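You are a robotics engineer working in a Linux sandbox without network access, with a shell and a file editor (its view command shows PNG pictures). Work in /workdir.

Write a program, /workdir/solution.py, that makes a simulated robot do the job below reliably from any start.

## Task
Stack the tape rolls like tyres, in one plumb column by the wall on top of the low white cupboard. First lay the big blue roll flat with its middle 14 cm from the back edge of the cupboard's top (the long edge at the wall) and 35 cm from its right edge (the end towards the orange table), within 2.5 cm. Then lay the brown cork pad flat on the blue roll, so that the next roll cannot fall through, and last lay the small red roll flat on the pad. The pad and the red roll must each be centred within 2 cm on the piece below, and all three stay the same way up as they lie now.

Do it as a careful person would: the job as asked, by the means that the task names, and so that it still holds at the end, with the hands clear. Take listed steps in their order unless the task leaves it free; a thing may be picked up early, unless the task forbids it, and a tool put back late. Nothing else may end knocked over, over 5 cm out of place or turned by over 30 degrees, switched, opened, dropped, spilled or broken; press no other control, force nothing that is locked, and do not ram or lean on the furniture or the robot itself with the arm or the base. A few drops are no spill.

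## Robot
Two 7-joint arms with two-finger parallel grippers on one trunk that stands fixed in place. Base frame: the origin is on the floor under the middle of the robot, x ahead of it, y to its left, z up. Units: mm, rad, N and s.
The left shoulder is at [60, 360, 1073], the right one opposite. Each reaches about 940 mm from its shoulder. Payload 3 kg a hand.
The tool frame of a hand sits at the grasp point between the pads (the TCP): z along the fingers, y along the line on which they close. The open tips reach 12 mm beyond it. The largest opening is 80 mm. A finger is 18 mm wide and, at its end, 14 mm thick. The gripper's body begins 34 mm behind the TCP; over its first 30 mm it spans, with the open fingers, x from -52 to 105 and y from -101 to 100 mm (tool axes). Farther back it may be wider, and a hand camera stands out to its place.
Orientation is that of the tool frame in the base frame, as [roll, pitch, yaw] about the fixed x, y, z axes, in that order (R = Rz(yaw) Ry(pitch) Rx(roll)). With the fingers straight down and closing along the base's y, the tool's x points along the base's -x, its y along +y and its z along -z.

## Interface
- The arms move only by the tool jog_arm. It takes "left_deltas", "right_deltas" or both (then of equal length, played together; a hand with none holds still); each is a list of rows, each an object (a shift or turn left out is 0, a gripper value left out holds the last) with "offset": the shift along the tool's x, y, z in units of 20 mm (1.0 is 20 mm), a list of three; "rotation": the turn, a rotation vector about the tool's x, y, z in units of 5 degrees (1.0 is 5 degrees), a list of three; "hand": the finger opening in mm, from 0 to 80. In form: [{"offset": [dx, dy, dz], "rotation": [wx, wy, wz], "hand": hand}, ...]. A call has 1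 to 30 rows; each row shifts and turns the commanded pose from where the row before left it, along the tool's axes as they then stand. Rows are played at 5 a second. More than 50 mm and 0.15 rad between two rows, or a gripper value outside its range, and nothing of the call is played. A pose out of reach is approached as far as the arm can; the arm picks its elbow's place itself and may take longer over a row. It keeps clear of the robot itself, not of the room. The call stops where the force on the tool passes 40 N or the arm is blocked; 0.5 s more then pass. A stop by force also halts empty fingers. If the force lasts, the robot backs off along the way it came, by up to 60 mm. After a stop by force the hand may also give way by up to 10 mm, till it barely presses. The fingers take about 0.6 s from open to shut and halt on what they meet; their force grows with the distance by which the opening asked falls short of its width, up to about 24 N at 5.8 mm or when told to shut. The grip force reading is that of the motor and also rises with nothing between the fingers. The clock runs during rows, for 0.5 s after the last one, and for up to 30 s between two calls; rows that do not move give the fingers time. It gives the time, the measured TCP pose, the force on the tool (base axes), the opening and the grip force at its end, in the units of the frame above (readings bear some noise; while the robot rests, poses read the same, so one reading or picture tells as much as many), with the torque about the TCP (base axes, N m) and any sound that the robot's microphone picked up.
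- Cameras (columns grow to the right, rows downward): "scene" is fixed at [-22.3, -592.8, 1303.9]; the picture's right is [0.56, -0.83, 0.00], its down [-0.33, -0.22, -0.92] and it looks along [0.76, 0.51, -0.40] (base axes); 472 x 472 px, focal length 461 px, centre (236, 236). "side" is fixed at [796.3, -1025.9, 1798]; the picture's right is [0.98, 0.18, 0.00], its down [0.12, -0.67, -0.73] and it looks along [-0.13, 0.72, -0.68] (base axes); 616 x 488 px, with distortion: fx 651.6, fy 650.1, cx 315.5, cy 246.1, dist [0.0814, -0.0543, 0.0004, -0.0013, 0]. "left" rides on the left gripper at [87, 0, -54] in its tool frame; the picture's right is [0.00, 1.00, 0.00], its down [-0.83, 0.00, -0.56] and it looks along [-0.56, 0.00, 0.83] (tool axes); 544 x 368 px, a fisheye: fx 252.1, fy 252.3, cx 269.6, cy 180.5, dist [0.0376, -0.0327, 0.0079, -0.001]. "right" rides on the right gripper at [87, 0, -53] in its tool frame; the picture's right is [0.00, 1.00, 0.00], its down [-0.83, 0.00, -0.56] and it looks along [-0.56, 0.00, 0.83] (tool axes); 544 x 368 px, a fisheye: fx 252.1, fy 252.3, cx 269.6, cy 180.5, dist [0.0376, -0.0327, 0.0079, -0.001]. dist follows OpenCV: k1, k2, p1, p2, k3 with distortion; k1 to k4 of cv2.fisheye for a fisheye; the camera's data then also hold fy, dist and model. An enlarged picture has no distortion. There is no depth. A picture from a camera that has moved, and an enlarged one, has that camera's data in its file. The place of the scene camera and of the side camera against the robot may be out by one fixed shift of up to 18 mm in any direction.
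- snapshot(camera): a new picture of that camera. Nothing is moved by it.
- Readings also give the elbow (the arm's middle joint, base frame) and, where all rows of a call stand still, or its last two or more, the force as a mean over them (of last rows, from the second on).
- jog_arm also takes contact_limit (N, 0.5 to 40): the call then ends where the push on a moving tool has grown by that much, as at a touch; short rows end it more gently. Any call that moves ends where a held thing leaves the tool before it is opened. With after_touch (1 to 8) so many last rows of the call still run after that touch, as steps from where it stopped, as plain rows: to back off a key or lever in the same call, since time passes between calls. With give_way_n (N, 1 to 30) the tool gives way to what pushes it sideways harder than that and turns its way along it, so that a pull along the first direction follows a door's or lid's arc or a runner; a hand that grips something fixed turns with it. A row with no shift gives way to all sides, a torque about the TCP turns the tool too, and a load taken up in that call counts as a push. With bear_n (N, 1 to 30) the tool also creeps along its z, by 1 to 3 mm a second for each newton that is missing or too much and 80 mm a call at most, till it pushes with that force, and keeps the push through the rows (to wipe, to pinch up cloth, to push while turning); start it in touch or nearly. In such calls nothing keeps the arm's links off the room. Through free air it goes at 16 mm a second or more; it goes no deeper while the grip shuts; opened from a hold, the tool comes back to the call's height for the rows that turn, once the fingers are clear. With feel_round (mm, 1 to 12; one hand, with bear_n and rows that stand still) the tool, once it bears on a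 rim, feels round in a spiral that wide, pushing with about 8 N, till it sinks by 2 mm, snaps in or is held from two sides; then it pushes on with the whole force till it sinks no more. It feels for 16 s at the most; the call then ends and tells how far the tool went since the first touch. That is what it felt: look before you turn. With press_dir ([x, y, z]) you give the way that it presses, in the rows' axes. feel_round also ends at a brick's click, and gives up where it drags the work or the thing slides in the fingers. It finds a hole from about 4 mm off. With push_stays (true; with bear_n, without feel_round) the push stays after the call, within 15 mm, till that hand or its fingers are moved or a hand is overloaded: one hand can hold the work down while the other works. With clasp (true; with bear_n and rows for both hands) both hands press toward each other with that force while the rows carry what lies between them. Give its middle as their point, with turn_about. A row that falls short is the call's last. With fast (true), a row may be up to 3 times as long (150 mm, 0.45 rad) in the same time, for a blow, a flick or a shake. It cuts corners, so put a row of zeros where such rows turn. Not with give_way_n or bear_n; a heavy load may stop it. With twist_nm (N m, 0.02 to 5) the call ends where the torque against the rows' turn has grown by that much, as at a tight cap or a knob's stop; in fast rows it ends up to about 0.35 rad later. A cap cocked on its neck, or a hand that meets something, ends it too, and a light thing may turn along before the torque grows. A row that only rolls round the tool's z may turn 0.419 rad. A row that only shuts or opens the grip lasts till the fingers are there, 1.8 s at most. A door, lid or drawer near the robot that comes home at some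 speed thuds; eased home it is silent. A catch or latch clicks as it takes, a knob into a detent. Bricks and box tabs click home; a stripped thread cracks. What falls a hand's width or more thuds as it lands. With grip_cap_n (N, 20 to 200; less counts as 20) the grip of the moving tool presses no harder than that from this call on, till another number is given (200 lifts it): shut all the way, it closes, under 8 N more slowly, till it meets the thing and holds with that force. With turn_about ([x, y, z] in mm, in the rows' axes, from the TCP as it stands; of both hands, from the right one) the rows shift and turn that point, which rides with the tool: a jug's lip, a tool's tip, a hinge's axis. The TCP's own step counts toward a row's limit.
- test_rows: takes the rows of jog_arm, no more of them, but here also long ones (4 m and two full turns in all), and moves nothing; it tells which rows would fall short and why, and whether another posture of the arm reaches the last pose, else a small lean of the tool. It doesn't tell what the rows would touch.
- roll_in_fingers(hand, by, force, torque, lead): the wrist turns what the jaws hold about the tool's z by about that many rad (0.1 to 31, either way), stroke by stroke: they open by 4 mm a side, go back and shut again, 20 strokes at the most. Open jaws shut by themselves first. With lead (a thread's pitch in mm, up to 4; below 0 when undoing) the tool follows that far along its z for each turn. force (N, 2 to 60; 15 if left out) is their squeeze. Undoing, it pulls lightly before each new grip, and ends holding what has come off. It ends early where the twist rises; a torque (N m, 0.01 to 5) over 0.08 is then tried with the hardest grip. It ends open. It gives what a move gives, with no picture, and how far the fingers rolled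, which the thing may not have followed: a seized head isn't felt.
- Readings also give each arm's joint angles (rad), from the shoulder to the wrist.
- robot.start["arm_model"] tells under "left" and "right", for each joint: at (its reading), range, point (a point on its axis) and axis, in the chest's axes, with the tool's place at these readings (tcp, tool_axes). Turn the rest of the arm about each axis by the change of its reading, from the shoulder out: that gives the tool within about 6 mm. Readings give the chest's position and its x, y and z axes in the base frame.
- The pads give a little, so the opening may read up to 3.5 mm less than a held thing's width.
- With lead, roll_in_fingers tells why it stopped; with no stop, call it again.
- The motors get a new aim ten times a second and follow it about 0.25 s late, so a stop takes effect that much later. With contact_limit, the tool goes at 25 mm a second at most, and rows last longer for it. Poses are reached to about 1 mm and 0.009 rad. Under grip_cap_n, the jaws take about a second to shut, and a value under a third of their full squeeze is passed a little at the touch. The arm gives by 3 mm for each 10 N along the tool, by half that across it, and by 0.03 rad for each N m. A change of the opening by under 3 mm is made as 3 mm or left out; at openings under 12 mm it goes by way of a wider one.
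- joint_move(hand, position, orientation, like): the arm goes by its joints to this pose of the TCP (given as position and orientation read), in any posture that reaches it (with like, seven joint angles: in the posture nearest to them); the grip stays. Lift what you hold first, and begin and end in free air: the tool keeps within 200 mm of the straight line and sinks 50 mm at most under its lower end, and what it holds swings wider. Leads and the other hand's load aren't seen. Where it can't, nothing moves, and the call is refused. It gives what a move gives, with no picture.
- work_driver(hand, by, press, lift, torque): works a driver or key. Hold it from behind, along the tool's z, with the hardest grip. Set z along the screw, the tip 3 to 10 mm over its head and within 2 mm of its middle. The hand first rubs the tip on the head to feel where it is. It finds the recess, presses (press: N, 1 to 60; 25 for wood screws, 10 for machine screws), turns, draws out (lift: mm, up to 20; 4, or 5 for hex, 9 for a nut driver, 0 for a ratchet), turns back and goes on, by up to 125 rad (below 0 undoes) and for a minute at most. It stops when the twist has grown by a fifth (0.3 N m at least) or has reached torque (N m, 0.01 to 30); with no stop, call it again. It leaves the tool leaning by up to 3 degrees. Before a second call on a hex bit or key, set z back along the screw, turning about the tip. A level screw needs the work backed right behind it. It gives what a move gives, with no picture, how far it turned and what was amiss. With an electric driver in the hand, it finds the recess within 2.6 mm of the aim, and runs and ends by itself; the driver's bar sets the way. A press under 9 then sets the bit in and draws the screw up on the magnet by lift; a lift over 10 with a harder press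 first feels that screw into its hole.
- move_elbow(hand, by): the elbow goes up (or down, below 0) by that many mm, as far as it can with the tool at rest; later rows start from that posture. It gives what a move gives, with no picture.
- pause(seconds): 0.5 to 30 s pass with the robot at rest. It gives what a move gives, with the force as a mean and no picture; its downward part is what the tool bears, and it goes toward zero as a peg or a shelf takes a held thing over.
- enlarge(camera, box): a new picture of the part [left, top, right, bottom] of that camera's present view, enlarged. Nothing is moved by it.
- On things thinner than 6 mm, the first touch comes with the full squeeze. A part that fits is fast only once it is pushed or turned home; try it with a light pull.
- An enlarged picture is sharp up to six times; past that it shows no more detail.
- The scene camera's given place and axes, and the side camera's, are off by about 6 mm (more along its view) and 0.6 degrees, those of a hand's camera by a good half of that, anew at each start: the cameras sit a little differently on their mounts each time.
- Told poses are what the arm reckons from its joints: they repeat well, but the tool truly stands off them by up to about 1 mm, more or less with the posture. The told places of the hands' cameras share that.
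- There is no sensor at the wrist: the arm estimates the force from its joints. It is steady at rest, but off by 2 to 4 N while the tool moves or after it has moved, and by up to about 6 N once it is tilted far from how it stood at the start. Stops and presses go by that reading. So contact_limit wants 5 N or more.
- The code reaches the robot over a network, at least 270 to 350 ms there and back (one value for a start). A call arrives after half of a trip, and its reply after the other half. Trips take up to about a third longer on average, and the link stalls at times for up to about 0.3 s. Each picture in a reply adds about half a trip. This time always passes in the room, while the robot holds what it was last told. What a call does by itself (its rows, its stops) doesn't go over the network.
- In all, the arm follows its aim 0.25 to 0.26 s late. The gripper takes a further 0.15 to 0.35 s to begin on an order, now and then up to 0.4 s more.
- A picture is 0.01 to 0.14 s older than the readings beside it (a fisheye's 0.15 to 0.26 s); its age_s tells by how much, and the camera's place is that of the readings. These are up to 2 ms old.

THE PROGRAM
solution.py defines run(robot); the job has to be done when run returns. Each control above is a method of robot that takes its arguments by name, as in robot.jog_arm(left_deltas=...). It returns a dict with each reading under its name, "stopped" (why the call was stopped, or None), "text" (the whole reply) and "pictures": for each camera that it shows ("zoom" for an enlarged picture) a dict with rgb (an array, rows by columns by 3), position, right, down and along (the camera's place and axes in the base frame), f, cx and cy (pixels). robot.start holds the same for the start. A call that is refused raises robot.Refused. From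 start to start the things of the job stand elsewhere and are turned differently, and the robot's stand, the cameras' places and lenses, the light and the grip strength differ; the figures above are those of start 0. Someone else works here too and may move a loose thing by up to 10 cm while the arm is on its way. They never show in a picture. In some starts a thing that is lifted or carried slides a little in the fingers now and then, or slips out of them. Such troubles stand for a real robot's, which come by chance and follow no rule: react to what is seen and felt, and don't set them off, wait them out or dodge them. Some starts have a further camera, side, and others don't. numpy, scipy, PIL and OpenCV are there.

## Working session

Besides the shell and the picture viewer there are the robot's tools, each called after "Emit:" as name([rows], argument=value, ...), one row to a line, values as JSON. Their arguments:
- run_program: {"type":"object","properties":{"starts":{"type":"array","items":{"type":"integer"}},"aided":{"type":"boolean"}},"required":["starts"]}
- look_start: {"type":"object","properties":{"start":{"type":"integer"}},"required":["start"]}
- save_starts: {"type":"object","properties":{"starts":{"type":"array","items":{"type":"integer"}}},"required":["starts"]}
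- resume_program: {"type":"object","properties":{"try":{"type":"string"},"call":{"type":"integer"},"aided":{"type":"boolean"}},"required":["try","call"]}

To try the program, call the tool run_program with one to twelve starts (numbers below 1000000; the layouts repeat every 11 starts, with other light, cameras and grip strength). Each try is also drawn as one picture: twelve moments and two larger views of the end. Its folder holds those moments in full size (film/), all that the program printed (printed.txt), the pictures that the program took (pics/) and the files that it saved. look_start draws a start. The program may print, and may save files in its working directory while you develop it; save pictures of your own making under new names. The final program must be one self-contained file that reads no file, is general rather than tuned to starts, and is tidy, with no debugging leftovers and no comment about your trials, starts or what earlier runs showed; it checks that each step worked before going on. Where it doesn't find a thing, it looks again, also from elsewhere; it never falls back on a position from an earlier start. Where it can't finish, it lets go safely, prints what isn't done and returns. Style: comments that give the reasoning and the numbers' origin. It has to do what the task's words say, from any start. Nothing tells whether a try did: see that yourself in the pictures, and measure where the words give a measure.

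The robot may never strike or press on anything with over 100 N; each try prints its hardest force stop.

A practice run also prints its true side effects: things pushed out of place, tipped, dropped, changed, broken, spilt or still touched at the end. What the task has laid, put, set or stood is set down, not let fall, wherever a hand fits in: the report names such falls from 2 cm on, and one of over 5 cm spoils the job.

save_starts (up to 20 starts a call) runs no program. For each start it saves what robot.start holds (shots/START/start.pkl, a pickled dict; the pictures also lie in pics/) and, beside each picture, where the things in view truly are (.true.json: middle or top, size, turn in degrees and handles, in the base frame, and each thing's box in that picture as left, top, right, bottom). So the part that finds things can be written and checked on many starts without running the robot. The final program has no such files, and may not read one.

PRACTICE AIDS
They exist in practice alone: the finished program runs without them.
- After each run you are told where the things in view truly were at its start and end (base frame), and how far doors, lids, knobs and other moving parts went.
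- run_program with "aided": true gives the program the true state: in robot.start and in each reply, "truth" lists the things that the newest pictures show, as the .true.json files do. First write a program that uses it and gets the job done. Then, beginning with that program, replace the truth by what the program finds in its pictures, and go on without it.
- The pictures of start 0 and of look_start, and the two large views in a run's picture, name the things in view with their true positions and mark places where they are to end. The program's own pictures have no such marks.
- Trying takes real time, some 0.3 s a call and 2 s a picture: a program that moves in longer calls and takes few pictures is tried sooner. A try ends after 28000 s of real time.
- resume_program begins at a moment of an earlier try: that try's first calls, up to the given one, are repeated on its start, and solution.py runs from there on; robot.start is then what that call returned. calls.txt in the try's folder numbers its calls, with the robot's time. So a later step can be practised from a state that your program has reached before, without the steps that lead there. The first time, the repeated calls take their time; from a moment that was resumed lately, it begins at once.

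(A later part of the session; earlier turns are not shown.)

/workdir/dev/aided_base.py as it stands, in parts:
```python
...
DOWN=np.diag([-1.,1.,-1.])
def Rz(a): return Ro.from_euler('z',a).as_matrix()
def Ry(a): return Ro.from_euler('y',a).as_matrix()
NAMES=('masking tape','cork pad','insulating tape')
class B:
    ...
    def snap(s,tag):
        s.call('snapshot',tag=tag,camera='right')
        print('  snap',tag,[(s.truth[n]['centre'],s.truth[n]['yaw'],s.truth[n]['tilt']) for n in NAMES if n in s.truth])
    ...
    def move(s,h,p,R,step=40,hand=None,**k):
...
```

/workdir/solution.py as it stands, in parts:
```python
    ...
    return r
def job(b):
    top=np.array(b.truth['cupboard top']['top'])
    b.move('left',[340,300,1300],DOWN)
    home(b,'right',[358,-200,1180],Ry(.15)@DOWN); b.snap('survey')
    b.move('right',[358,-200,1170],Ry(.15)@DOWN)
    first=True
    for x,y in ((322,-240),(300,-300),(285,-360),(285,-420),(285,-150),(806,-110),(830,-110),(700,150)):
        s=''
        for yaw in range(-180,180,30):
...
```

Emit:
run_program(starts=[21], aided=true)

```text
start 21: the program ran to its end; ended at 91 s after 172 calls; force stops 2, the hardest at 40 N; side effects: none; picture: runs/004_start21/film.png
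truly, at the start (base frame, mm): masking tape middle [444.0, -246.0, 812.0], turned -20.0 degrees; cupboard top top [448.0, -60.0, 800.0], turned -90.0 degrees; cork pad middle [322.0, -240.0, 809.0], turned 95.0 degrees; insulating tape middle [372.0, -107.0, 809.0], turned -17.0 degrees; top left parts cabinet drawer middle [551.0, -644.0, 1008.0], slid to 0.0 (shut 0.0, open 125.0); square plywood template middle [375.0, 111.0, 802.0], turned -97.0 degrees; second left parts cabinet drawer middle [551.0, -644.0, 935.0], slid to 0.0 (shut 0.0, open 125.0); top second parts cabinet drawer middle [551.0, -741.0, 1008.0], slid to 0.0 (shut 0.0, open 125.0); third left parts cabinet drawer middle [551.0, -644.0, 862.0], slid to 0.0 (shut 0.0, open 125.0); rubber stamp middle [548.0, -380.0, 839.0], turned -90.0 degrees; second second parts cabinet drawer middle [551.0, -741.0, 935.0], slid to 0.0 (shut 0.0, open 125.0); bottom left parts cabinet drawer middle [551.0, -644.0, 789.0], slid to 0.0 (shut 0.0, open 125.0); third second parts cabinet drawer middle [551.0, -741.0, 862.0], slid to 0.0 (shut 0.0, open 125.0); blue paper square middle [360.0, -690.0, 760.0], its own corners [[283.0, -598.0, 760.0], [268.0, -767.0, 761.0], [437.0, -782.0, 761.0], [452.0, -613.0, 760.0]], 100% lying open; top third parts cabinet drawer middle [551.0, -838.0, 1008.0], slid to 0.0 (shut 0.0, open 125.0); second third parts cabinet drawer middle [551.0, -838.0, 935.0], slid to 0.0 (shut 0.0, open 125.0)
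truly, at the end (base frame, mm): masking tape middle [444.0, -246.0, 812.0], turned -20.0 degrees; cupboard top top [448.0, -60.0, 800.0], turned -90.0 degrees; cork pad middle [327.0, -277.0, 809.0], turned 94.0 degrees; insulating tape middle [372.0, -107.0, 809.0], turned -17.0 degrees; square plywood template middle [375.0, 111.0, 802.0], turned -97.0 degrees; rubber stamp middle [548.0, -380.0, 839.0], turned -90.0 degrees; top left parts cabinet drawer middle [551.0, -644.0, 1008.0], slid to 0.0 (shut 0.0, open 125.0); top second parts cabinet drawer middle [551.0, -741.0, 1008.0], slid to 0.0 (shut 0.0, open 125.0)
truly, parts that move: top left parts cabinet drawer slides from 0 (shut) to 125 (open) mm: 0 at the start, 0 to 0 on the way, 0 at the end; second left parts cabinet drawer slides from 0 (shut) to 125 (open) mm: 0 at the start, 0 to 0 on the way, 0 at the end; top second parts cabinet drawer slides from 0 (shut) to 125 (open) mm: 0 at the start, 0 to 0 on the way, 0 at the end; third left parts cabinet drawer slides from 0 (shut) to 125 (open) mm: 0 at the start, 0 to 0 on the way, 0 at the end; second second parts cabinet drawer slides from 0 (shut) to 125 (open) mm: 0 at the start, 0 to 0 on the way, 0 at the end; bottom left parts cabinet drawer slides from 0 (shut) to 125 (open) mm: 0 at the start, 0 to 0 on the way, 0 at the end; third second parts cabinet drawer slides from 0 (shut) to 125 (open) mm: 0 at the start, 0 to 0 on the way, 0 at the end; top third parts cabinet drawer slides from 0 (shut) to 125 (open) mm: 0 at the start, 0 to 0 on the way, 0 at the end
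07.0, 809.0], -17.0, 0)]
move right [ 326.5 -279.1  910.1] err [-0.4 -0.3 -0.4] [-0.0016 -0.007   0.0016] stop None F [-3.0, -1.0, -1.6] w 0.0 0.0 t 62.0 [-0.492, -0.878, 1.065, 3.019, 0.988, 0.935, -0.361]
      >> stops so far: 2, the hardest at 40 N
  snap dragged [([444.0, -246.0, 812.0], -20.0, 0), ([327.0, -277.0, 809.0], 94.0, 0), ([372.0, -107.0, 809.0], -17.0, 0)]
joint_move [-0.2  0.4  0.2] [-0.0004  0.     -0.0016] None 65.3 [0.435, -0.613, 0.014, 2.349, 0.073, 1.539, 0.436] ['stops so far: 2, the hardest at 40 N']
  snap survey [([444.0, -246.0, 812.0], -20.0, 0), ([327.0, -277.0, 809.0], 94.0, 0), ([372.0, -107.0, 809.0], -17.0, 0)]
move right [ 358. -200. 1170.] err [-0.4  0.2 -0.1] [-0.0001  0.     -0.0036] stop None F [-2.4, -2.4, -0.6] w 0.0 0.1 t 66.9 [0.433, -0.613, 0.016, 2.375, 0.075, 1.515, 0.435]
      >> stops so far: 2, the hardest at 40 N
joint_move [-0.4  0.3  0.1] [-0.0011  0.     -0.0036] None 67.9 [0.433, -0.613, 0.016, 2.375, 0.075, 1.513, 0.435] ['stops so far: 2, the hardest at 40 N']
joint_move [-0.4 -0.2  0.1] [-0.0016  0.002  -0.0036] None 70.7 [-0.604, -0.604, -0.021, 1.974, -0.012, 1.775, -0.628] ['stops so far: 2, the hardest at 40 N']
joint_move [-0.5 -0.5 -0.3] [-0.0016 -0.      0.0016] None 73.4 [0.922, 0.093, 0.014, 2.009, -0.003, 1.042, 0.935] ['stops so far: 2, the hardest at 40 N']
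322 -240  -180:ok -150:ok -120:ok -90:ok -60:ok -30:ok 0:ok 30:ok 60:ok 90:-- 120:-- 150:--
     left hand would fall short: row 1, 2, 3 (row 1: joint 7 at its end (1 is at the shoulder); short by 70.0 mm and 0.908 rad; another posture of the arm reaches the last pose)
300 -300  -180:ok -150:ok -120:ok -90:ok -60:ok -30:ok 0:ok 30:ok 60:-- 90:-- 120:-- 150:--
     left hand would fall short: row 1, 2, 3 (row 1: joint 7 at its end (1 is at the shoulder); short by 96.0 mm and 0.995 rad; another posture of the arm reaches the last pose)
285 -360  -180:-- -150:-- -120:-- -90:-- -60:-- -30:-- 0:-- 30:-- 60:-- 90:-- 120:-- 150:--
     left hand would fall short: row 1, 2, 3 (row 1: the arm would meet the other arm; short by 127.0 mm and 1.065 rad; another posture of the arm reaches the last pose)
285 -420  -180:-- -150:-- -120:-- -90:-- -60:-- -30:-- 0:-- 30:-- 60:-- 90:-- 120:-- 150:--
     left hand would fall short: row 1, 2, 3 (row 1: joint 7 at its end (1 is at the shoulder); short by 158.0 mm and 1.134 rad; no clear posture reaches the last pose from here; it does with the tool turned by [-0.506, -0.14, 0.0] rad about the base axes)
```

```bash
cd /workdir; cut -c1-520 runs/004_start21/printed.txt | grep -v "stops so far: ., the hardest at 40 N$" | head -60
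```

```text
move left [ 340.  300. 1300.] err [-0.6  0.4 -0.2] [ 0.0036 -0.002   0.0006] stop None F [1.3, 0.5, -0.5] w 80.1 0.0 t 2.7 [0.471, -0.798, -0.143, 2.168, -0.101, 1.763, 0.351]
joint_move [-0.4  0.7 -0.1] [ 0.0008 -0.003   0.0055] None 5.1 [0.435, -0.613, 0.017, 2.351, 0.073, 1.536, 0.445] []
  snap survey [([444.0, -246.0, 812.0], -20.0, 0), ([322.0, -240.0, 809.0], 95.0, 0), ([372.0, -107.0, 809.0], -17.0, 0)]
move right [ 358. -200. 1170.] err [-0.3  0.5  0. ] [-0.0009 -0.001   0.0036] stop None F [-2.4, 0.0, -1.7] w 80.1 0.1 t 6.7 [0.433, -0.613, 0.017, 2.375, 0.075, 1.513, 0.44]
{'stopped': None, 'text': 'right hand would fall short: row 1, 2, 3 (row 1: joint 7 at its end (1 is at the shoulder); short by 43.0 mm and 0.559 rad; another posture of the arm reaches the last pose)', 'right hand would fall short': 'row 1, 2, 3 (row 1: joint 7 at its end (1 is at the shoulder); short by 43.0 mm and 0.559 rad; another posture of the arm reaches the last pose)', 'pictures': {}}
322 -240  -180:-- -150:-- -120:ok -90:ok -60:ok -30:ok 0:ok 30:ok 60:ok 90:ok 120:ok 150:ok
300 -300  -180:-- -150:-- -120:-- -90:-- -60:-- -30:-- 0:-- 30:-- 60:-- 90:-- 120:-- 150:--
     right hand would fall short: row 2, 3 (row 2: joint 2, 4 at its end (1 is at the shoulder); short by 105.0 mm and 0.0 rad; another posture of the arm reaches the last pose)
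285 -360  -180:-- -150:-- -120:-- -90:-- -60:-- -30:-- 0:-- 30:-- 60:-- 90:-- 120:-- 150:--
     right hand would fall short: row 1, 2, 3 (row 1: joint 2, 4 at its end (1 is at the shoulder); short by 33.0 mm and 0.279 rad; another posture of the arm reaches the last pose)
285 -420  -180:-- -150:-- -120:-- -90:-- -60:-- -30:-- 0:-- 30:-- 60:-- 90:-- 120:-- 150:--
     right hand would fall short: row 1, 2, 3 (row 1: joint 2, 4 at its end (1 is at the shoulder); short by 32.0 mm and 0.244 rad; another posture of the arm reaches the last pose)
285 -150  -180:-- -150:-- -120:ok -90:ok -60:ok -30:ok 0:ok 30:ok 60:ok 90:ok 120:ok 150:ok
806 -110  -180:-- -150:-- -120:ok -90:ok -60:ok -30:ok 0:ok 30:ok 60:ok 90:ok 120:ok 150:ok
830 -110  -180:-- -150:-- -120:-- -90:-- -60:-- -30:-- 0:-- 30:-- 60:-- 90:-- 120:-- 150:--
     right hand would fall short: row 1, 2, 3 (row 1: the arm is stretched; short by 6.0 mm and 0.017 rad; no clear posture reaches the last pose from here; it does with the tool turned by [0.454, -0.262, 0.0] rad about the base axes)
700 150  -180:-- -150:-- -120:-- -90:-- -60:-- -30:-- 0:-- 30:-- 60:-- 90:-- 120:-- 150:--
     right hand would fall short: row 1, 2, 3 (row 1: the arm is stretched; short by 17.0 mm and 0.07 rad; no clear posture reaches the last pose from here; it does with the tool turned by [0.454, -0.262, 0.0] rad about the base axes)
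  snap x [([444.0, -246.0, 812.0], -20.0, 0), ([322.0, -240.0, 809.0], 95.0, 0), ([372.0, -107.0, 809.0], -17.0, 0)]
move right [ 322. -240.  869.] err [-0.5 -0.4  0.1] [ 0.0026  0.007  -0.0016] stop None F [-1.1, 1.4, 2.9] w 0.0 18.5 t 45.2 [-0.234, -0.436, 0.895, 3.03, 0.735, 0.518, -0.056]
  snap predrag [([444.0, -246.0, 812.0], -20.0, 0), ([322.0, -240.0, 809.0], 95.0, 0), ([372.0, -107.0, 809.0], -17.0, 0)]
move right [ 322. -240.  839.] err [0.  0.2 0.6] [ 0.0016  0.005  -0.0036] stop None F [-1.8, 0.1, 1.7] w 0.0 18.6 t 46.8 [-0.328, -0.246, 0.976, 3.028, 0.681, 0.33, -0.024]
move right [ 322. -240.  819.] err [-0.3  0.2 11.3] [ 0.0016  0.005  -0.0036] stop stopped in row 4 (right hand): the force on the tool passed its limit at 40 N (the readings are from after the stop); the commanded pose is now the measured one F [-1.4, -1.2, 0.8] w 0.0 1.0 t 48.4 [-0.374, -0.183, 1.009, 3.03, 0.635, 0.267, 0.003]
      >> stopped in row 4 (right hand): the force on the tool passed its limit at 40 N (the readings are from after the stop); the commanded pose is now the measured one
move right [ 321.7 -279.8  830.3] err [ 1.5  1.  -0.1] [0.0006 0.     0.0016] stop None F [-1.0, 2.5, 5.6] w 0.0 0.7 t 51.2 [-0.531, -0.239, 1.101, 3.049, 0.827, 0.293, -0.244]
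  snap dragged [([444.0, -246.0, 812.0], -20.0, 0), ([323.0, -278.0, 809.0], 94.0, 0), ([372.0, -107.0, 809.0], -17.0, 0)]
move right [ 323.2 -278.8  910.2] err [-1.1 -1.5 -2.6] [0.0006 0.002  0.0036] stop None F [-0.7, -1.7, 1.4] w 0.0 0.1 t 53.1 [-0.483, -0.88, 1.065, 3.028, 0.988, 0.941, -0.356]
  snap dragged [([444.0, -246.0, 812.0], -20.0, 0), ([322.0, -278.0, 809.0], 94.0, 0), ([372.0, -107.0, 809.0], -17.0, 0)]
  snap x [([444.0, -246.0, 812.0], -20.0, 0), ([322.0, -278.0, 809.0], 94.0, 0), ([372.0, -107.0, 809.0], -17.0, 0)]
move right [ 322. -278.  869.] err [-1.5 -0.9 -1.6] [-0.0004  0.003   0.0016] stop None F [-1.3, -1.4, -2.2] w 0.0 0.0 t 55.4 [-0.578, -0.71, 1.239, 3.026, 1.119, 0.757, -0.415]
  snap predrag [([444.0, -246.0, 812.0], -20.0, 0), ([322.0, -278.0, 809.0], 94.0, 0), ([372.0, -107.0, 809.0], -17.0, 0)]
move right [ 322. -278.  839.] err [-2.1 -0.8 -2.1] [-0.0004  0.003   0.0016] stop None F [-1.1, -1.5, -0.8] w 0.0 0.0 t 57.2 [-0.721, -0.541, 1.412, 3.011, 1.206, 0.579, -0.476]
move right [ 322. -278.  819.] err [-1.3 -1.1 11.3] [-0.0004  0.003   0.0016] stop stopped in row 4 (right hand): the force on the tool changed by as much as was asked; the commanded pose now lies on the row's line, as far along as the tool got F [-2.7, 0.9, 1.2] w 0.0 0.0 t 58.8 [-0.778, -0.499, 1.468, 3.002, 1.222, 0.532, -0.494]
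      >> stopped in row 4 (right hand): the force on the tool changed by as much as was asked; the commanded pose now lies on the row's line, as far along as the tool got
move right [ 350.7 -279.1  830.3] err [-24.2   0.   -0.2] [-0.0004  0.003   0.0016] stop stopped in row 3 (right hand): the force on the tool passed its limit at 40 N (the readings are from after the stop); the commanded pose is now the measured one F [-2.5, 0.3, 1.0] w 0.0 0.1 t 60.2 [-0.813, -0.489, 1.484, 2.986, 1.206, 0.527, -0.496]
      >> stopped in row 3 (right hand): the force on the tool passed its limit at 40 N (the readings are from after the stop); the commanded pose is now the measured one
  snap dragged [([444.0, -246.0, 812.0], -20.0, 0), ([327.0, -277.0, 809.0], 94.0, 0), ([372.0, -107.0, 809.0], -17.0, 0)]
move right [ 326.5 -279.1  910.1] err [-0.4 -0.3 -0.4] [-0.0016 -0.007   0.0016] stop None F [-3.0, -1.0, -1.6] w 0.0 0.0 t 62.0 [-0.492, -0.878, 1.065, 3.019, 0.988, 0.935, -0.361]
  snap dragged [([444.0, -246.0, 812.0], -20.0, 0), ([327.0, -277.0, 809.0], 94.0, 0), ([372.0, -107.0, 809.0], -17.0, 0)]
joint_move [-0.2  0.4  0.2] [-0.0004  0.     -0.0016] None 65.3 [0.435, -0.613, 0.014, 2.349, 0.073, 1.539, 0.436] ['stops so far: 2, the hardest at 40 N']
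  snap survey [([444.0, -246.0, 812.0], -20.0, 0), ([327.0, -277.0, 809.0], 94.0, 0), ([372.0, -107.0, 809.0], -17.0, 0)]
move right [ 358. -200. 1170.] err [-0.4  0.2 -0.1] [-0.0001  0.     -0.0036] stop None F [-2.4, -2.4, -0.6] w 0.0 0.1 t 66.9 [0.433, -0.613, 0.016, 2.375, 0.075, 1.515, 0.435]
joint_move [-0.4  0.3  0.1] [-0.0011  0.     -0.0036] None 67.9 [0.433, -0.613, 0.016, 2.375, 0.075, 1.513, 0.435] ['stops so far: 2, the hardest at 40 N']
joint_move [-0.4 -0.2  0.1] [-0.0016  0.002  -0.0036] None 70.7 [-0.604, -0.604, -0.021, 1.974, -0.012, 1.775, -0.628] ['stops so far: 2, the hardest at 40 N']
joint_move [-0.5 -0.5 -0.3] [-0.0016 -0.      0.0016] None 73.4 [0.922, 0.093, 0.014, 2.009, -0.003, 1.042, 0.935] ['stops so far: 2, the hardest at 40 N']
322 -240  -180:ok -150:ok -120:ok -90:ok -60:ok -30:ok 0:ok 30:ok 60:ok 90:-- 120:-- 150:--
     left hand would fall short: row 1, 2, 3 (row 1: joint 7 at its end (1 is at the shoulder); short by 70.0 mm and 0.908 rad; another posture of the arm reaches the last pose)
300 -300  -180:ok -150:ok -120:ok -90:ok -60:ok -30:ok 0:ok 30:ok 60:-- 90:-- 120:-- 150:--
     left hand would fall short: row 1, 2, 3 (row 1: joint 7 at its end (1 is at the shoulder); short by 96.0 mm and 0.995 rad; another posture of the arm reaches the last pose)
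285 -360  -180:-- -150:-- -120:-- -90:-- -60:-- -30:-- 0:-- 30:-- 60:-- 90:-- 120:-- 150:--
     left hand would fall short: row 1, 2, 3 (row 1: the arm would meet the other arm; short by 127.0 mm and 1.065 rad; another posture of the arm reaches the last pose)
285 -420  -180:-- -150:-- -120:-- -90:-- -60:-- -30:-- 0:-- 30:-- 60:-- 90:-- 120:-- 150:--
     left hand would fall short: row 1, 2, 3 (row 1: joint 7 at its end (1 is at the shoulder); short by 158.0 mm and 1.134 rad; no clear posture reaches the last pose from here; it does with the tool turned by [-0.506, -0.14, 0.0] rad about the base axes)
```

```bash
cd /workdir; python3 - <<'E'
s=open('solution.py').read()
open('dev/aided_base.py','w').write(s[:s.index('def job(b):')])
E
cp dev/aided_base.py solution.py; cat >> solution.py <<'E'
def job(b):
    top=np.array(b.truth['cupboard top']['top'])
    b.move('left',[330,330,1330],DOWN)
    S=Ry(.15)@DOWN
    for y in (-330,-80):
        b.move('right',[370,y,1220],S); b.snap('first')
    for dy in (30,-250):
        b.move('right',[top[0]-70,top[1]+dy,1150],S); b.snap('survey')
    for name in NAMES:
        t=b.truth[name]; c=np.array(t['centre']); yaw=0
        if name=='cork pad': yaw=(np.radians(t['yaw'])+np.pi/2)%np.pi-np.pi/2
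        if name=='masking tape': c=c+[47,0,0]; yaw=np.pi/2
        R=Rz(yaw)@DOWN
        b.move('right',[c[0],c[1],950],R)
        b.move('right',[c[0],c[1],860],R); b.snap('close '+name)
        b.move('right',[c[0],c[1],950],R)
E
```

```text
(no output)
```

Emit:
run_program(starts=[22,23,24,25,26,27,28,29,30,31,32,5], aided=true)

```text
start 22: the program ran to its end; ended at 35 s after 21 calls; force stops 0; side effects: none; picture: runs/005_start22/film.png
truly, at the start (base frame, mm): masking tape middle [651.0, -256.0, 812.0], turned 92.0 degrees; cupboard top top [748.0, -60.0, 800.0], turned -90.0 degrees; cork pad middle [679.0, -129.0, 809.0], turned 161.0 degrees; insulating tape middle [634.0, 15.0, 809.0], turned -59.0 degrees; square plywood template middle [675.0, 164.0, 802.0], turned -97.0 degrees; rubber stamp middle [848.0, -380.0, 839.0], turned -90.0 degrees; top left parts cabinet drawer middle [851.0, -645.0, 1008.0], slid to 0.0 (shut 0.0, open 125.0)
truly, at the end (base frame, mm): masking tape middle [651.0, -256.0, 812.0], turned 92.0 degrees; cupboard top top [748.0, -60.0, 800.0], turned -90.0 degrees; cork pad middle [679.0, -129.0, 809.0], turned 161.0 degrees; insulating tape middle [634.0, 15.0, 809.0], turned -59.0 degrees; square plywood template middle [675.0, 164.0, 802.0], turned -97.0 degrees
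truly, parts that move: top left parts cabinet drawer slides from 0 (shut) to 125 (open) mm: 0 at the start, 0 to 0 on the way, 0 at the end; second left parts cabinet drawer slides from 0 (shut) to 125 (open) mm: 0 at the start, 0 to 0 on the way, 0 at the end; third left parts cabinet drawer slides from 0 (shut) to 125 (open) mm: 0 at the start, 0 to 0 on the way, 0 at the end; bottom left parts cabinet drawer slides from 0 (shut) to 125 (open) mm: 0 at the start, 0 to 0 on the way, 0 at the end; right cupboard door turns from 0 (shut) to 108 (open) degrees: 0 at the start, 0 to 0 on the way, 0 at the end; left cupboard door turns from 0 (shut) to 108 (open) degrees: 0 at the start, 0 to 0 on the way, 0 at the end
0018  0.001   0.0016] stop None F [-1.7, -0.5, 0.6] w 80.0 0.1 t 10.9 [0.274, 0.691, 0.37, 0.866, -0.15, 1.745, 0.565]
  snap survey [([651.0, -256.0, 812.0], 92.0, 0), ([679.0, -129.0, 809.0], 161.0, 0), ([634.0, 15.0, 809.0], -59.0, 0)]
move right [ 678. -310. 1150.] err [0.4 0.8 0.7] [-0.0035  0.002  -0.0006] stop None F [-0.7, -0.1, 0.4] w 80.0 0.1 t 13.6 [-0.133, 0.307, 0.253, 1.438, -0.054, 1.555, 0.12]
  snap survey [([651.0, -256.0, 812.0], 92.0, 0), ([679.0, -129.0, 809.0], 161.0, 0), ([634.0, 15.0, 809.0], -59.0, 0)]
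move right [ 698. -256.  950.] err [0.8 0.3 0.1] [ 0.0016 -0.     -0.0068] stop None F [-1.5, 0.7, 1.5] w 80.0 0.1 t 17.5 [-0.258, 0.468, 0.471, 1.803, -0.258, 0.93, -1.253]
move right [ 698. -256.  860.] err [1.  0.9 0.7] [ 0.0036 -0.     -0.0038] stop None F [-1.2, -0.1, 0.9] w 80.0 0.1 t 18.9 [-0.215, 0.613, 0.412, 1.826, -0.337, 0.77, -1.201]
  snap close masking tape [([651.0, -256.0, 812.0], 92.0, 0), ([679.0, -129.0, 809.0], 161.0, 0), ([634.0, 15.0, 809.0], -59.0, 0)]
move right [ 698. -256.  950.] err [-0.1  0.3 -0.5] [ 0.0016 -0.     -0.0038] stop None F [-1.4, -0.8, -0.8] w 80.0 0.1 t 20.7 [-0.253, 0.464, 0.464, 1.808, -0.255, 0.927, -1.251]
move right [ 679. -129.  950.] err [ 0.3  0.6 -0.2] [-0.0006  0.     -0.    ] stop None F [-2.0, -0.1, 1.4] w 80.0 0.1 t 24.5 [0.192, 0.471, 0.19, 1.744, -0.106, 0.937, 0.756]
move right [ 679. -129.  860.] err [ 0.1  0.5 -0.5] [ 0.0006 -0.     -0.004 ] stop None F [-0.2, -0.3, -0.1] w 80.0 0.1 t 26.1 [0.209, 0.611, 0.166, 1.772, -0.136, 0.77, 0.77]
  snap close cork pad [([651.0, -256.0, 812.0], 92.0, 0), ([679.0, -129.0, 809.0], 161.0, 0), ([634.0, 15.0, 809.0], -59.0, 0)]
move right [ 679. -129.  950.] err [ 0.   0.6 -1.2] [-0.0016  0.     -0.004 ] stop None F [0.1, -0.2, 0.4] w 80.0 0.0 t 28.7 [0.199, 0.471, 0.182, 1.744, -0.101, 0.934, 0.749]
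move right [634.  15. 950.] err [ 0.4  0.6 -0.2] [ 0.0016 -0.     -0.0016] stop None F [-1.4, 0.6, 0.1] w 80.0 0.0 t 31.1 [0.33, 0.56, 0.3, 1.616, -0.19, 0.995, 0.689]
move right [634.  15. 860.] err [ 0.6 -0.1  0.1] [ 0.0016 -0.     -0.0016] stop None F [-0.5, -0.2, 0.5] w 80.0 0.1 t 32.5 [0.353, 0.693, 0.264, 1.644, -0.227, 0.838, 0.709]
  snap close insulating tape [([651.0, -256.0, 812.0], 92.0, 0), ([679.0, -129.0, 809.0], 161.0, 0), ([634.0, 15.0, 809.0], -59.0, 0)]
move right [634.  15. 950.] err [ 0.4  0.9 -0.2] [ 0.0016 -0.     -0.0016] stop None F [-1.1, -0.1, 0.2] w 80.0 0.0 t 35.2 [0.339, 0.56, 0.288, 1.614, -0.183, 0.995, 0.686]

start 23: the program ran to its end; ended at 37 s after 21 calls; force stops 0; side effects: none; picture: runs/005_start23/film.png
truly, at the start (base frame, mm): masking tape middle [334.0, -367.0, 812.0], turned -16.0 degrees; cupboard top top [448.0, -60.0, 800.0], turned -90.0 degrees; cork pad middle [352.0, -86.0, 809.0], turned 95.0 degrees; insulating tape middle [449.0, -238.0, 809.0], turned 153.0 degrees; top left parts cabinet drawer middle [551.0, -644.0, 1008.0], slid to 0.0 (shut 0.0, open 125.0); second left parts cabinet drawer middle [551.0, -644.0, 935.0], slid to 0.0 (shut 0.0, open 125.0); rubber stamp middle [548.0, -380.0, 839.0], turned -90.0 degrees; third left parts cabinet drawer middle [551.0, -644.0, 862.0], slid to 0.0 (shut 0.0, open 125.0); square plywood template middle [375.0, 84.0, 802.0], turned -97.0 degrees; top second parts cabinet drawer middle [551.0, -741.0, 1008.0], slid to 0.0 (shut 0.0, open 125.0); second second parts cabinet drawer middle [551.0, -741.0, 935.0], slid to 0.0 (shut 0.0, open 125.0); bottom left parts cabinet drawer middle [551.0, -644.0, 789.0], slid to 0.0 (shut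 0.0, open 125.0); third second parts cabinet drawer middle [551.0, -741.0, 862.0], slid to 0.0 (shut 0.0, open 125.0); blue paper square middle [360.0, -690.0, 760.0], its own corners [[283.0, -598.0, 760.0], [268.0, -767.0, 761.0], [437.0, -782.0, 761.0], [452.0, -613.0, 760.0]], 100% lying open; bottom second parts cabinet drawer middle [551.0, -741.0, 789.0], slid to 0.0 (shut 0.0, open 125.0); top third parts cabinet drawer middle [551.0, -838.0, 1008.0], slid to 0.0 (shut 0.0, open 125.0)
truly, at the end (base frame, mm): masking tape middle [334.0, -367.0, 812.0], turned -16.0 degrees; cupboard top top [448.0, -60.0, 800.0], turned -90.0 degrees; cork pad middle [352.0, -86.0, 809.0], turned 95.0 degrees; insulating tape middle [449.0, -238.0, 809.0], turned 153.0 degrees; rubber stamp middle [548.0, -380.0, 839.0], turned -90.0 degrees; square plywood template middle [375.0, 84.0, 802.0], turned -97.0 degrees; second left parts cabinet drawer middle [551.0, -644.0, 935.0], slid to 0.0 (shut 0.0, open 125.0); top left parts cabinet drawer middle [551.0, -644.0, 1008.0], slid to 0.0 (shut 0.0, open 125.0); third left parts cabinet drawer middle [551.0, -644.0, 862.0], slid to 0.0 (shut 0.0, open 125.0); bottom left parts cabinet drawer middle [551.0, -644.0, 789.0], slid to 0.0 (shut 0.0, open 125.0)
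truly, parts that move: top left parts cabinet drawer slides from 0 (shut) to 125 (open) mm: 0 at the start, 0 to 0 on the way, 0 at the end; second left parts cabinet drawer slides from 0 (shut) to 125 (open) mm: 0 at the start, 0 to 0 on the way, 0 at the end; third left parts cabinet drawer slides from 0 (shut) to 125 (open) mm: 0 at the start, 0 to 0 on the way, 0 at the end; top second parts cabinet drawer slides from 0 (shut) to 125 (open) mm: 0 at the start, 0 to 0 on the way, 0 at the end; second second parts cabinet drawer slides from 0 (shut) to 125 (open) mm: 0 at the start, 0 to 0 on the way, 0 at the end; bottom left parts cabinet drawer slides from 0 (shut) to 125 (open) mm: 0 at the start, 0 to 0 on the way, 0 at the end; third second parts cabinet drawer slides from 0 (shut) to 125 (open) mm: 0 at the start, 0 to 0 on the way, 0 at the end; bottom second parts cabinet drawer slides from 0 (shut) to 125 (open) mm: 0 at the start, 0 to 0 on the way, 0 at the end
ne F [-0.4, -2.2, 0.7] w 80.1 0.0 t 9.5 [-0.026, -0.335, 0.696, 2.112, 0.3, 1.428, 0.564]
  snap survey [([334.0, -367.0, 812.0], -16.0, 0), ([352.0, -86.0, 809.0], 95.0, 0), ([449.0, -238.0, 809.0], 153.0, 0)]
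move right [ 378. -310. 1150.] err [-0.4  0.  -0.3] [-0.0014  0.     -0.0016] stop None F [0.9, -0.6, -1.0] w 80.1 0.1 t 12.1 [-0.159, -0.679, 0.236, 2.452, 0.152, 1.506, -0.009]
  snap survey [([334.0, -367.0, 812.0], -16.0, 0), ([352.0, -86.0, 809.0], 95.0, 0), ([449.0, -238.0, 809.0], 153.0, 0)]
move right [ 381. -367.  950.] err [-0.3 -0.9 -0.3] [-0.0004  0.     -0.0038] stop None F [-1.2, -0.2, -0.5] w 80.1 0.1 t 16.1 [0.124, -0.524, -0.175, 2.929, -0.131, 0.733, -1.506]
move right [ 381. -367.  860.] err [-0.3  0.1  0.3] [ 0.0004 -0.     -0.0018] stop None F [0.1, -1.8, -0.1] w 80.1 0.1 t 17.5 [0.154, -0.19, -0.208, 2.972, -0.113, 0.358, -1.518]
  snap close masking tape [([334.0, -367.0, 812.0], -16.0, 0), ([352.0, -86.0, 809.0], 95.0, 0), ([449.0, -238.0, 809.0], 153.0, 0)]
move right [ 381. -367.  950.] err [-0.6  0.1 -0.3] [ 0.0016  0.002  -0.0018] stop None F [0.1, -2.0, -1.4] w 80.1 0.0 t 19.4 [0.131, -0.525, -0.18, 2.93, -0.136, 0.733, -1.496]
move right [352. -86. 950.] err [-0.2 -0.7 -0.4] [-0.0036 -0.002   0.0031] stop None F [0.1, -0.7, 0.7] w 80.1 0.0 t 25.0 [-0.168, -0.408, 0.969, 2.676, 0.485, 0.766, 1.885]
move right [352. -86. 860.] err [-0.4 -0.4  0. ] [-0.0016 -0.005   0.0001] stop None F [0.0, -1.6, -1.6] w 80.1 0.1 t 26.7 [-0.922, -0.098, 1.726, 2.723, 0.23, 0.415, 2.075]
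  snap close cork pad [([334.0, -367.0, 812.0], -16.0, 0), ([352.0, -86.0, 809.0], 95.0, 0), ([449.0, -238.0, 809.0], 153.0, 0)]
move right [352. -86. 950.] err [ 0.  -0.5 -0.9] [-0.0016 -0.003  -0.0019] stop None F [0.6, -1.8, -2.2] w 80.1 0.2 t 29.7 [-0.23, -0.44, 1.033, 2.669, 0.538, 0.785, 1.843]
move right [ 449. -238.  950.] err [-0.6  0.   0.3] [-0.0036 -0.      0.0006] stop None F [0.4, -2.3, -1.2] w 80.1 0.1 t 33.7 [-0.187, -0.257, 0.51, 2.67, 0.197, 0.705, 0.159]
move right [ 449. -238.  860.] err [-0.4  0.5  0.4] [-0.0036 -0.      0.0006] stop None F [-0.4, -0.9, -1.5] w 80.1 0.1 t 35.3 [-0.239, 0.03, 0.538, 2.707, -0.031, 0.408, 0.325]
  snap close insulating tape [([334.0, -367.0, 812.0], -16.0, 0), ([352.0, -86.0, 809.0], 95.0, 0), ([449.0, -238.0, 809.0], 153.0, 0)]
move right [ 449. -238.  950.] err [-0.5  0.4 -0.4] [-0.0004  0.     -0.0016] stop None F [0.3, -2.3, -2.9] w 80.1 0.0 t 37.2 [-0.234, -0.262, 0.562, 2.669, 0.213, 0.709, 0.148]

start 24: the program ran to its end; ended at 32 s after 21 calls; force stops 0; side effects: none; picture: runs/005_start24/film.png
truly, at the start (base frame, mm): masking tape middle [516.0, -364.0, 812.0], turned 176.0 degrees; cupboard top top [648.0, -60.0, 800.0], turned -90.0 degrees; cork pad middle [582.0, -68.0, 809.0], turned 178.0 degrees; insulating tape middle [664.0, -261.0, 809.0], turned -3.0 degrees; square plywood template middle [575.0, 96.0, 802.0], turned -97.0 degrees; top left parts cabinet drawer middle [751.0, -644.0, 1008.0], slid to 0.0 (shut 0.0, open 125.0); second left parts cabinet drawer middle [751.0, -644.0, 935.0], slid to 0.0 (shut 0.0, open 125.0); rubber stamp middle [748.0, -380.0, 839.0], turned -90.0 degrees; blue paper square middle [560.0, -690.0, 760.0], its own corners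 [[483.0, -598.0, 760.0], [468.0, -767.0, 761.0], [637.0, -782.0, 761.0], [652.0, -613.0, 760.0]], 100% lying open; chequered paper square middle [355.0, -695.0, 760.0], its own corners [[264.0, -616.0, 761.0], [276.0, -786.0, 760.0], [446.0, -774.0, 760.0], [434.0, -604.0, 760.0]], 100% lying open; third left parts cabinet drawer middle [751.0, -644.0, 862.0], slid to 0.0 (shut 0.0, open 125.0); top second parts cabinet drawer middle [751.0, -741.0, 1008.0], slid to 0.0 (shut 0.0, open 125.0); second second parts cabinet drawer middle [751.0, -741.0, 935.0], slid to 0.0 (shut 0.0, open 125.0); bottom left parts cabinet drawer middle [751.0, -644.0, 789.0], slid to 0.0 (shut 0.0, open 125.0)
truly, at the end (base frame, mm): masking tape middle [516.0, -364.0, 812.0], turned 176.0 degrees; cupboard top top [648.0, -60.0, 800.0], turned -90.0 degrees; cork pad middle [582.0, -68.0, 809.0], turned 178.0 degrees; insulating tape middle [690.0, -181.0, 809.0], turned -4.0 degrees; rubber stamp middle [748.0, -380.0, 839.0], turned -90.0 degrees; second left parts cabinet drawer middle [751.0, -644.0, 935.0], slid to 0.0 (shut 0.0, open 125.0); square plywood template middle [575.0, 96.0, 802.0], turned -97.0 degrees; third left parts cabinet drawer middle [751.0, -644.0, 862.0], slid to 0.0 (shut 0.0, open 125.0); bottom left parts cabinet drawer middle [751.0, -644.0, 789.0], slid to 0.0 (shut 0.0, open 125.0)
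truly, parts that move: top left parts cabinet drawer slides from 0 (shut) to 125 (open) mm: 0 at the start, 0 to 0 on the way, 0 at the end; second left parts cabinet drawer slides from 0 (shut) to 125 (open) mm: 0 at the start, 0 to 0 on the way, 0 at the end; third left parts cabinet drawer slides from 0 (shut) to 125 (open) mm: 0 at the start, 0 to 0 on the way, 0 at the end; top second parts cabinet drawer slides from 0 (shut) to 125 (open) mm: 0 at the start, 0 to 0 on the way, 0 at the end; second second parts cabinet drawer slides from 0 (shut) to 125 (open) mm: 0 at the start, 0 to 0 on the way, 0 at the end; bottom left parts cabinet drawer slides from 0 (shut) to 125 (open) mm: 0 at the start, 0 to 0 on the way, 0 at the end; third second parts cabinet drawer slides from 0 (shut) to 125 (open) mm: 0 at the start, 0 to 0 on the way, 0 at the end; bottom second parts cabinet drawer slides from 0 (shut) to 125 (open) mm: 0 at the start, 0 to 0 on the way, 0 at the end
016] stop None F [1.9, -1.0, 0.7] w 80.0 0.2 t 10.1 [0.007, 0.309, 0.637, 1.503, -0.094, 1.511, 0.644]
  snap survey [([516.0, -364.0, 812.0], 176.0, 0), ([582.0, -68.0, 809.0], 178.0, 0), ([664.0, -261.0, 809.0], -3.0, 0)]
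move right [ 578. -310. 1150.] err [-0.7 -0.7  0. ] [-0.0034 -0.003  -0.0016] stop None F [0.7, -0.7, -0.7] w 80.0 0.1 t 12.8 [-0.309, -0.04, 0.389, 1.881, 0.031, 1.443, 0.073]
  snap survey [([516.0, -364.0, 812.0], 176.0, 0), ([582.0, -68.0, 809.0], 178.0, 0), ([664.0, -261.0, 809.0], -3.0, 0)]
move right [ 563. -364.  950.] err [ 0.2 -0.5  0.3] [-0.0006  0.002  -0.0018] stop None F [2.2, -0.7, -1.2] w 80.0 0.0 t 16.7 [-0.307, 0.042, 0.298, 2.361, -0.021, 0.74, -1.567]
move right [ 563. -364.  860.] err [-0.1  0.   0.3] [-0.0004  0.002   0.0012] stop None F [-0.5, 0.6, 0.2] w 80.0 0.1 t 18.2 [-0.356, 0.251, 0.333, 2.388, -0.166, 0.522, -1.459]
  snap close masking tape [([516.0, -364.0, 812.0], 176.0, 0), ([582.0, -68.0, 809.0], 178.0, 0), ([664.0, -261.0, 809.0], -3.0, 0)]
move right [ 563. -364.  950.] err [-0.1 -0.5  0.3] [-0.0004  0.002   0.0012] stop None F [1.3, 0.1, -1.4] w 80.0 0.0 t 20.1 [-0.382, 0.042, 0.374, 2.361, -0.024, 0.74, -1.56]
move right [582. -68. 950.] err [-0.2 -0.5  0.1] [ 0.0056 -0.003   0.0057] stop None F [-0.2, -0.8, 0.5] w 80.0 0.1 t 23.5 [0.117, 0.316, 0.414, 2.011, -0.175, 0.848, 0.67]
move right [582. -68. 860.] err [-0.6  0.3  0.2] [ 0.0036 -0.004   0.0007] stop None F [0.3, 0.9, 0.6] w 80.0 0.1 t 25.0 [0.133, 0.483, 0.386, 2.033, -0.291, 0.675, 0.74]
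  snap close cork pad [([516.0, -364.0, 812.0], 176.0, 0), ([582.0, -68.0, 809.0], 178.0, 0), ([664.0, -261.0, 809.0], -3.0, 0)]
move right [582. -68. 950.] err [ 0.  -0.7  0.1] [ 0.0036 -0.004   0.0007] stop None F [1.6, -0.2, -2.1] w 80.0 0.1 t 26.9 [0.093, 0.316, 0.438, 2.014, -0.183, 0.846, 0.668]
move right [ 664. -261.  950.] err [-0.5 -0.8  0.3] [-0.0016 -0.003   0.0036] stop None F [0.7, -1.5, -1.0] w 80.0 0.1 t 28.9 [-0.14, 0.34, 0.319, 1.96, -0.138, 0.859, 0.257]
move right [ 664. -261.  860.] err [ 0.  -0.1  0.4] [ 0.0016 -0.002   0.0016] stop None F [0.4, -0.9, -1.0] w 80.0 0.0 t 30.4 [-0.101, 0.497, 0.272, 1.981, -0.208, 0.686, 0.302]
  snap close insulating tape [([516.0, -364.0, 812.0], 176.0, 0), ([582.0, -68.0, 809.0], 178.0, 0), ([690.0, -181.0, 809.0], -4.0, 0)]
move right [ 664. -261.  950.] err [-0.7 -0.5 -0.2] [ 0.0016 -0.002   0.0036] stop None F [1.7, -1.0, -1.8] w 80.0 0.1 t 32.3 [-0.126, 0.339, 0.305, 1.96, -0.136, 0.859, 0.255]

start 25: the program ran to its end; ended at 32 s after 21 calls; force stops 0; side effects: none; picture: runs/005_start25/film.png
truly, at the start (base frame, mm): masking tape middle [368.0, -418.0, 812.0], turned -90.0 degrees; cupboard top top [448.0, -60.0, 800.0], turned -90.0 degrees; cork pad middle [415.0, -289.0, 809.0], turned 24.0 degrees; insulating tape middle [330.0, -171.0, 809.0], turned 127.0 degrees; top left parts cabinet drawer middle [551.0, -644.0, 1008.0], slid to 0.0 (shut 0.0, open 125.0); second left parts cabinet drawer middle [551.0, -644.0, 935.0], slid to 0.0 (shut 0.0, open 125.0); top second parts cabinet drawer middle [551.0, -741.0, 1008.0], slid to 0.0 (shut 0.0, open 125.0); third left parts cabinet drawer middle [551.0, -644.0, 862.0], slid to 0.0 (shut 0.0, open 125.0);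 second second parts cabinet drawer middle [551.0, -741.0, 935.0], slid to 0.0 (shut 0.0, open 125.0); square plywood template middle [375.0, 57.0, 802.0], turned -97.0 degrees; third second parts cabinet drawer middle [551.0, -741.0, 862.0], slid to 0.0 (shut 0.0, open 125.0); top third parts cabinet drawer middle [551.0, -838.0, 1008.0], slid to 0.0 (shut 0.0, open 125.0); blue paper square middle [360.0, -690.0, 760.0], its own corners [[283.0, -598.0, 760.0], [268.0, -767.0, 761.0], [437.0, -782.0, 761.0], [452.0, -613.0, 760.0]], 100% lying open; bottom left parts cabinet drawer middle [551.0, -644.0, 789.0], slid to 0.0 (shut 0.0, open 125.0); rubber stamp middle [548.0, -380.0, 839.0], turned -90.0 degrees; second third parts cabinet drawer middle [551.0, -838.0, 935.0], slid to 0.0 (shut 0.0, open 125.0)
truly, at the end (base frame, mm): masking tape middle [368.0, -418.0, 812.0], turned -90.0 degrees; cupboard top top [448.0, -60.0, 800.0], turned -90.0 degrees; cork pad middle [415.0, -289.0, 809.0], turned 24.0 degrees; insulating tape middle [330.0, -171.0, 809.0], turned 127.0 degrees; square plywood template middle [375.0, 57.0, 802.0], turned -97.0 degrees; rubber stamp middle [548.0, -380.0, 839.0], turned -90.0 degrees
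truly, parts that move: top left parts cabinet drawer slides from 0 (shut) to 125 (open) mm: 0 at the start, 0 to 0 on the way, 0 at the end; second left parts cabinet drawer slides from 0 (shut) to 125 (open) mm: 0 at the start, 0 to 0 on the way, 0 at the end; top second parts cabinet drawer slides from 0 (shut) to 125 (open) mm: 0 at the start, 0 to 0 on the way, 0 at the end; third left parts cabinet drawer slides from 0 (shut) to 125 (open) mm: 0 at the start, 0 to 0 on the way, 0 at the end; second second parts cabinet drawer slides from 0 (shut) to 125 (open) mm: 0 at the start, 0 to 0 on the way, 0 at the end; third second parts cabinet drawer slides from 0 (shut) to 125 (open) mm: 0 at the start, 0 to 0 on the way, 0 at the end; top third parts cabinet drawer slides from 0 (shut) to 125 (open) mm: 0 at the start, 0 to 0 on the way, 0 at the end; bottom left parts cabinet drawer slides from 0 (shut) to 125 (open) mm: 0 at the start, 0 to 0 on the way, 0 at the end
op None F [0.5, 1.4, 0.8] w 80.0 0.1 t 10.5 [-0.34, -0.463, 0.934, 2.101, 0.442, 1.484, 0.443]
  snap survey [([368.0, -418.0, 812.0], -90.0, 0), ([415.0, -289.0, 809.0], 24.0, 0), ([330.0, -171.0, 809.0], 127.0, 0)]
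move right [ 378. -310. 1150.] err [-0.3  0.4 -0.3] [-0.0038 -0.      0.0016] stop None F [-0.9, 2.4, 0.5] w 80.0 0.2 t 13.2 [-0.377, -0.724, 0.398, 2.447, 0.251, 1.534, -0.119]
  snap survey [([368.0, -418.0, 812.0], -90.0, 0), ([415.0, -289.0, 809.0], 24.0, 0), ([330.0, -171.0, 809.0], 127.0, 0)]
move right [ 415. -418.  950.] err [0.  0.6 0. ] [-0.0016  0.002  -0.0058] stop None F [-0.9, 2.6, 0.5] w 80.0 0.0 t 17.1 [-0.154, -0.374, -0.005, 2.813, -0.007, 0.702, -1.73]
move right [ 415. -418.  860.] err [0.1 0.2 0.4] [-0.0006  0.004   0.0002] stop None F [-0.6, 2.5, 0.7] w 80.0 0.0 t 18.6 [-0.148, -0.086, -0.014, 2.854, -0.012, 0.374, -1.723]
  snap close masking tape [([368.0, -418.0, 812.0], -90.0, 0), ([415.0, -289.0, 809.0], 24.0, 0), ([330.0, -171.0, 809.0], 127.0, 0)]
move right [ 415. -418.  950.] err [-0.6 -0.3  0.3] [-0.0016  0.004   0.0002] stop None F [0.2, 1.0, -0.1] w 80.0 0.1 t 20.6 [-0.143, -0.377, -0.021, 2.817, -0.017, 0.703, -1.719]
move right [ 415. -289.  950.] err [0.  0.6 0.1] [0.0056 0.002  0.0003] stop None F [-1.0, 0.8, 0.5] w 80.0 0.1 t 23.2 [-0.176, -0.394, 0.414, 2.803, 0.229, 0.717, -0.386]
move right [ 415. -289.  860.] err [0.1 0.6 0.3] [ 0.0006 -0.     -0.0037] stop None F [-0.9, 1.9, 1.6] w 80.0 0.0 t 24.9 [-0.241, -0.087, 0.466, 2.845, 0.108, 0.375, -0.3]
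  snap close cork pad [([368.0, -418.0, 812.0], -90.0, 0), ([415.0, -289.0, 809.0], 24.0, 0), ([330.0, -171.0, 809.0], 127.0, 0)]
move right [ 415. -289.  950.] err [-0.3  0.2  0.4] [-0.0016 -0.003  -0.0037] stop None F [0.3, 1.6, 0.2] w 80.0 0.0 t 26.9 [-0.164, -0.398, 0.398, 2.806, 0.232, 0.716, -0.394]
move right [ 330. -171.  950.] err [-0.6 -0.3 -0.7] [ 0.0076 -0.004   0.0016] stop None F [0.8, 0.0, 0.5] w 80.0 0.1 t 28.6 [0.016, -0.588, 0.688, 2.883, 0.503, 0.801, 0.251]
move right [ 330. -171.  860.] err [-0.1  0.3  0.1] [ 0.0036 -0.     -0.0036] stop None F [-0.3, 0.8, 2.6] w 80.0 0.0 t 30.0 [-0.11, -0.218, 0.841, 2.929, 0.428, 0.394, 0.316]
  snap close insulating tape [([368.0, -418.0, 812.0], -90.0, 0), ([415.0, -289.0, 809.0], 24.0, 0), ([330.0, -171.0, 809.0], 127.0, 0)]
move right [ 330. -171.  950.] err [-0.2  0.3 -0.3] [ 0.0026 -0.002  -0.0036] stop None F [1.1, 1.3, -0.3] w 80.0 0.1 t 32.0 [0.009, -0.593, 0.696, 2.883, 0.517, 0.805, 0.236]

start 26: the program ran to its end; ended at 36 s after 21 calls; force stops 0; side effects: none; picture: runs/005_start26/film.png
truly, at the start (base frame, mm): masking tape middle [375.0, -392.0, 812.0], turned -4.0 degrees; cupboard top top [448.0, -110.0, 800.0], turned -90.0 degrees; cork pad middle [389.0, -257.0, 809.0], turned -76.0 degrees; insulating tape middle [362.0, -94.0, 809.0], turned -54.0 degrees; square plywood template middle [375.0, 72.0, 802.0], turned -97.0 degrees; rubber stamp middle [548.0, -430.0, 839.0], turned -90.0 degrees; top left parts cabinet drawer middle [551.0, -694.0, 1008.0], slid to 0.0 (shut 0.0, open 125.0); second left parts cabinet drawer middle [551.0, -694.0, 935.0], slid to 0.0 (shut 0.0, open 125.0); third left parts cabinet drawer middle [551.0, -694.0, 862.0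], slid to 0.0 (shut 0.0, open 125.0); top second parts cabinet drawer middle [551.0, -792.0, 1008.0], slid to 0.0 (shut 0.0, open 125.0); second second parts cabinet drawer middle [551.0, -792.0, 935.0], slid to 0.0 (shut 0.0, open 125.0); bottom left parts cabinet drawer middle [551.0, -694.0, 789.0], slid to 0.0 (shut 0.0, open 125.0); blue paper square middle [360.0, -740.0, 760.0], its own corners [[283.0, -648.0, 760.0], [268.0, -817.0, 761.0], [437.0, -832.0, 761.0], [452.0, -663.0, 760.0]], 100% lying open; third second parts cabinet drawer middle [551.0, -792.0, 862.0], slid to 0.0 (shut 0.0, open 125.0)
truly, at the end (base frame, mm): masking tape middle [375.0, -392.0, 812.0], turned -4.0 degrees; cupboard top top [448.0, -110.0, 800.0], turned -90.0 degrees; cork pad middle [389.0, -257.0, 809.0], turned -76.0 degrees; insulating tape middle [362.0, -94.0, 809.0], turned -54.0 degrees; square plywood template middle [375.0, 72.0, 802.0], turned -97.0 degrees; rubber stamp middle [548.0, -430.0, 839.0], turned -90.0 degrees
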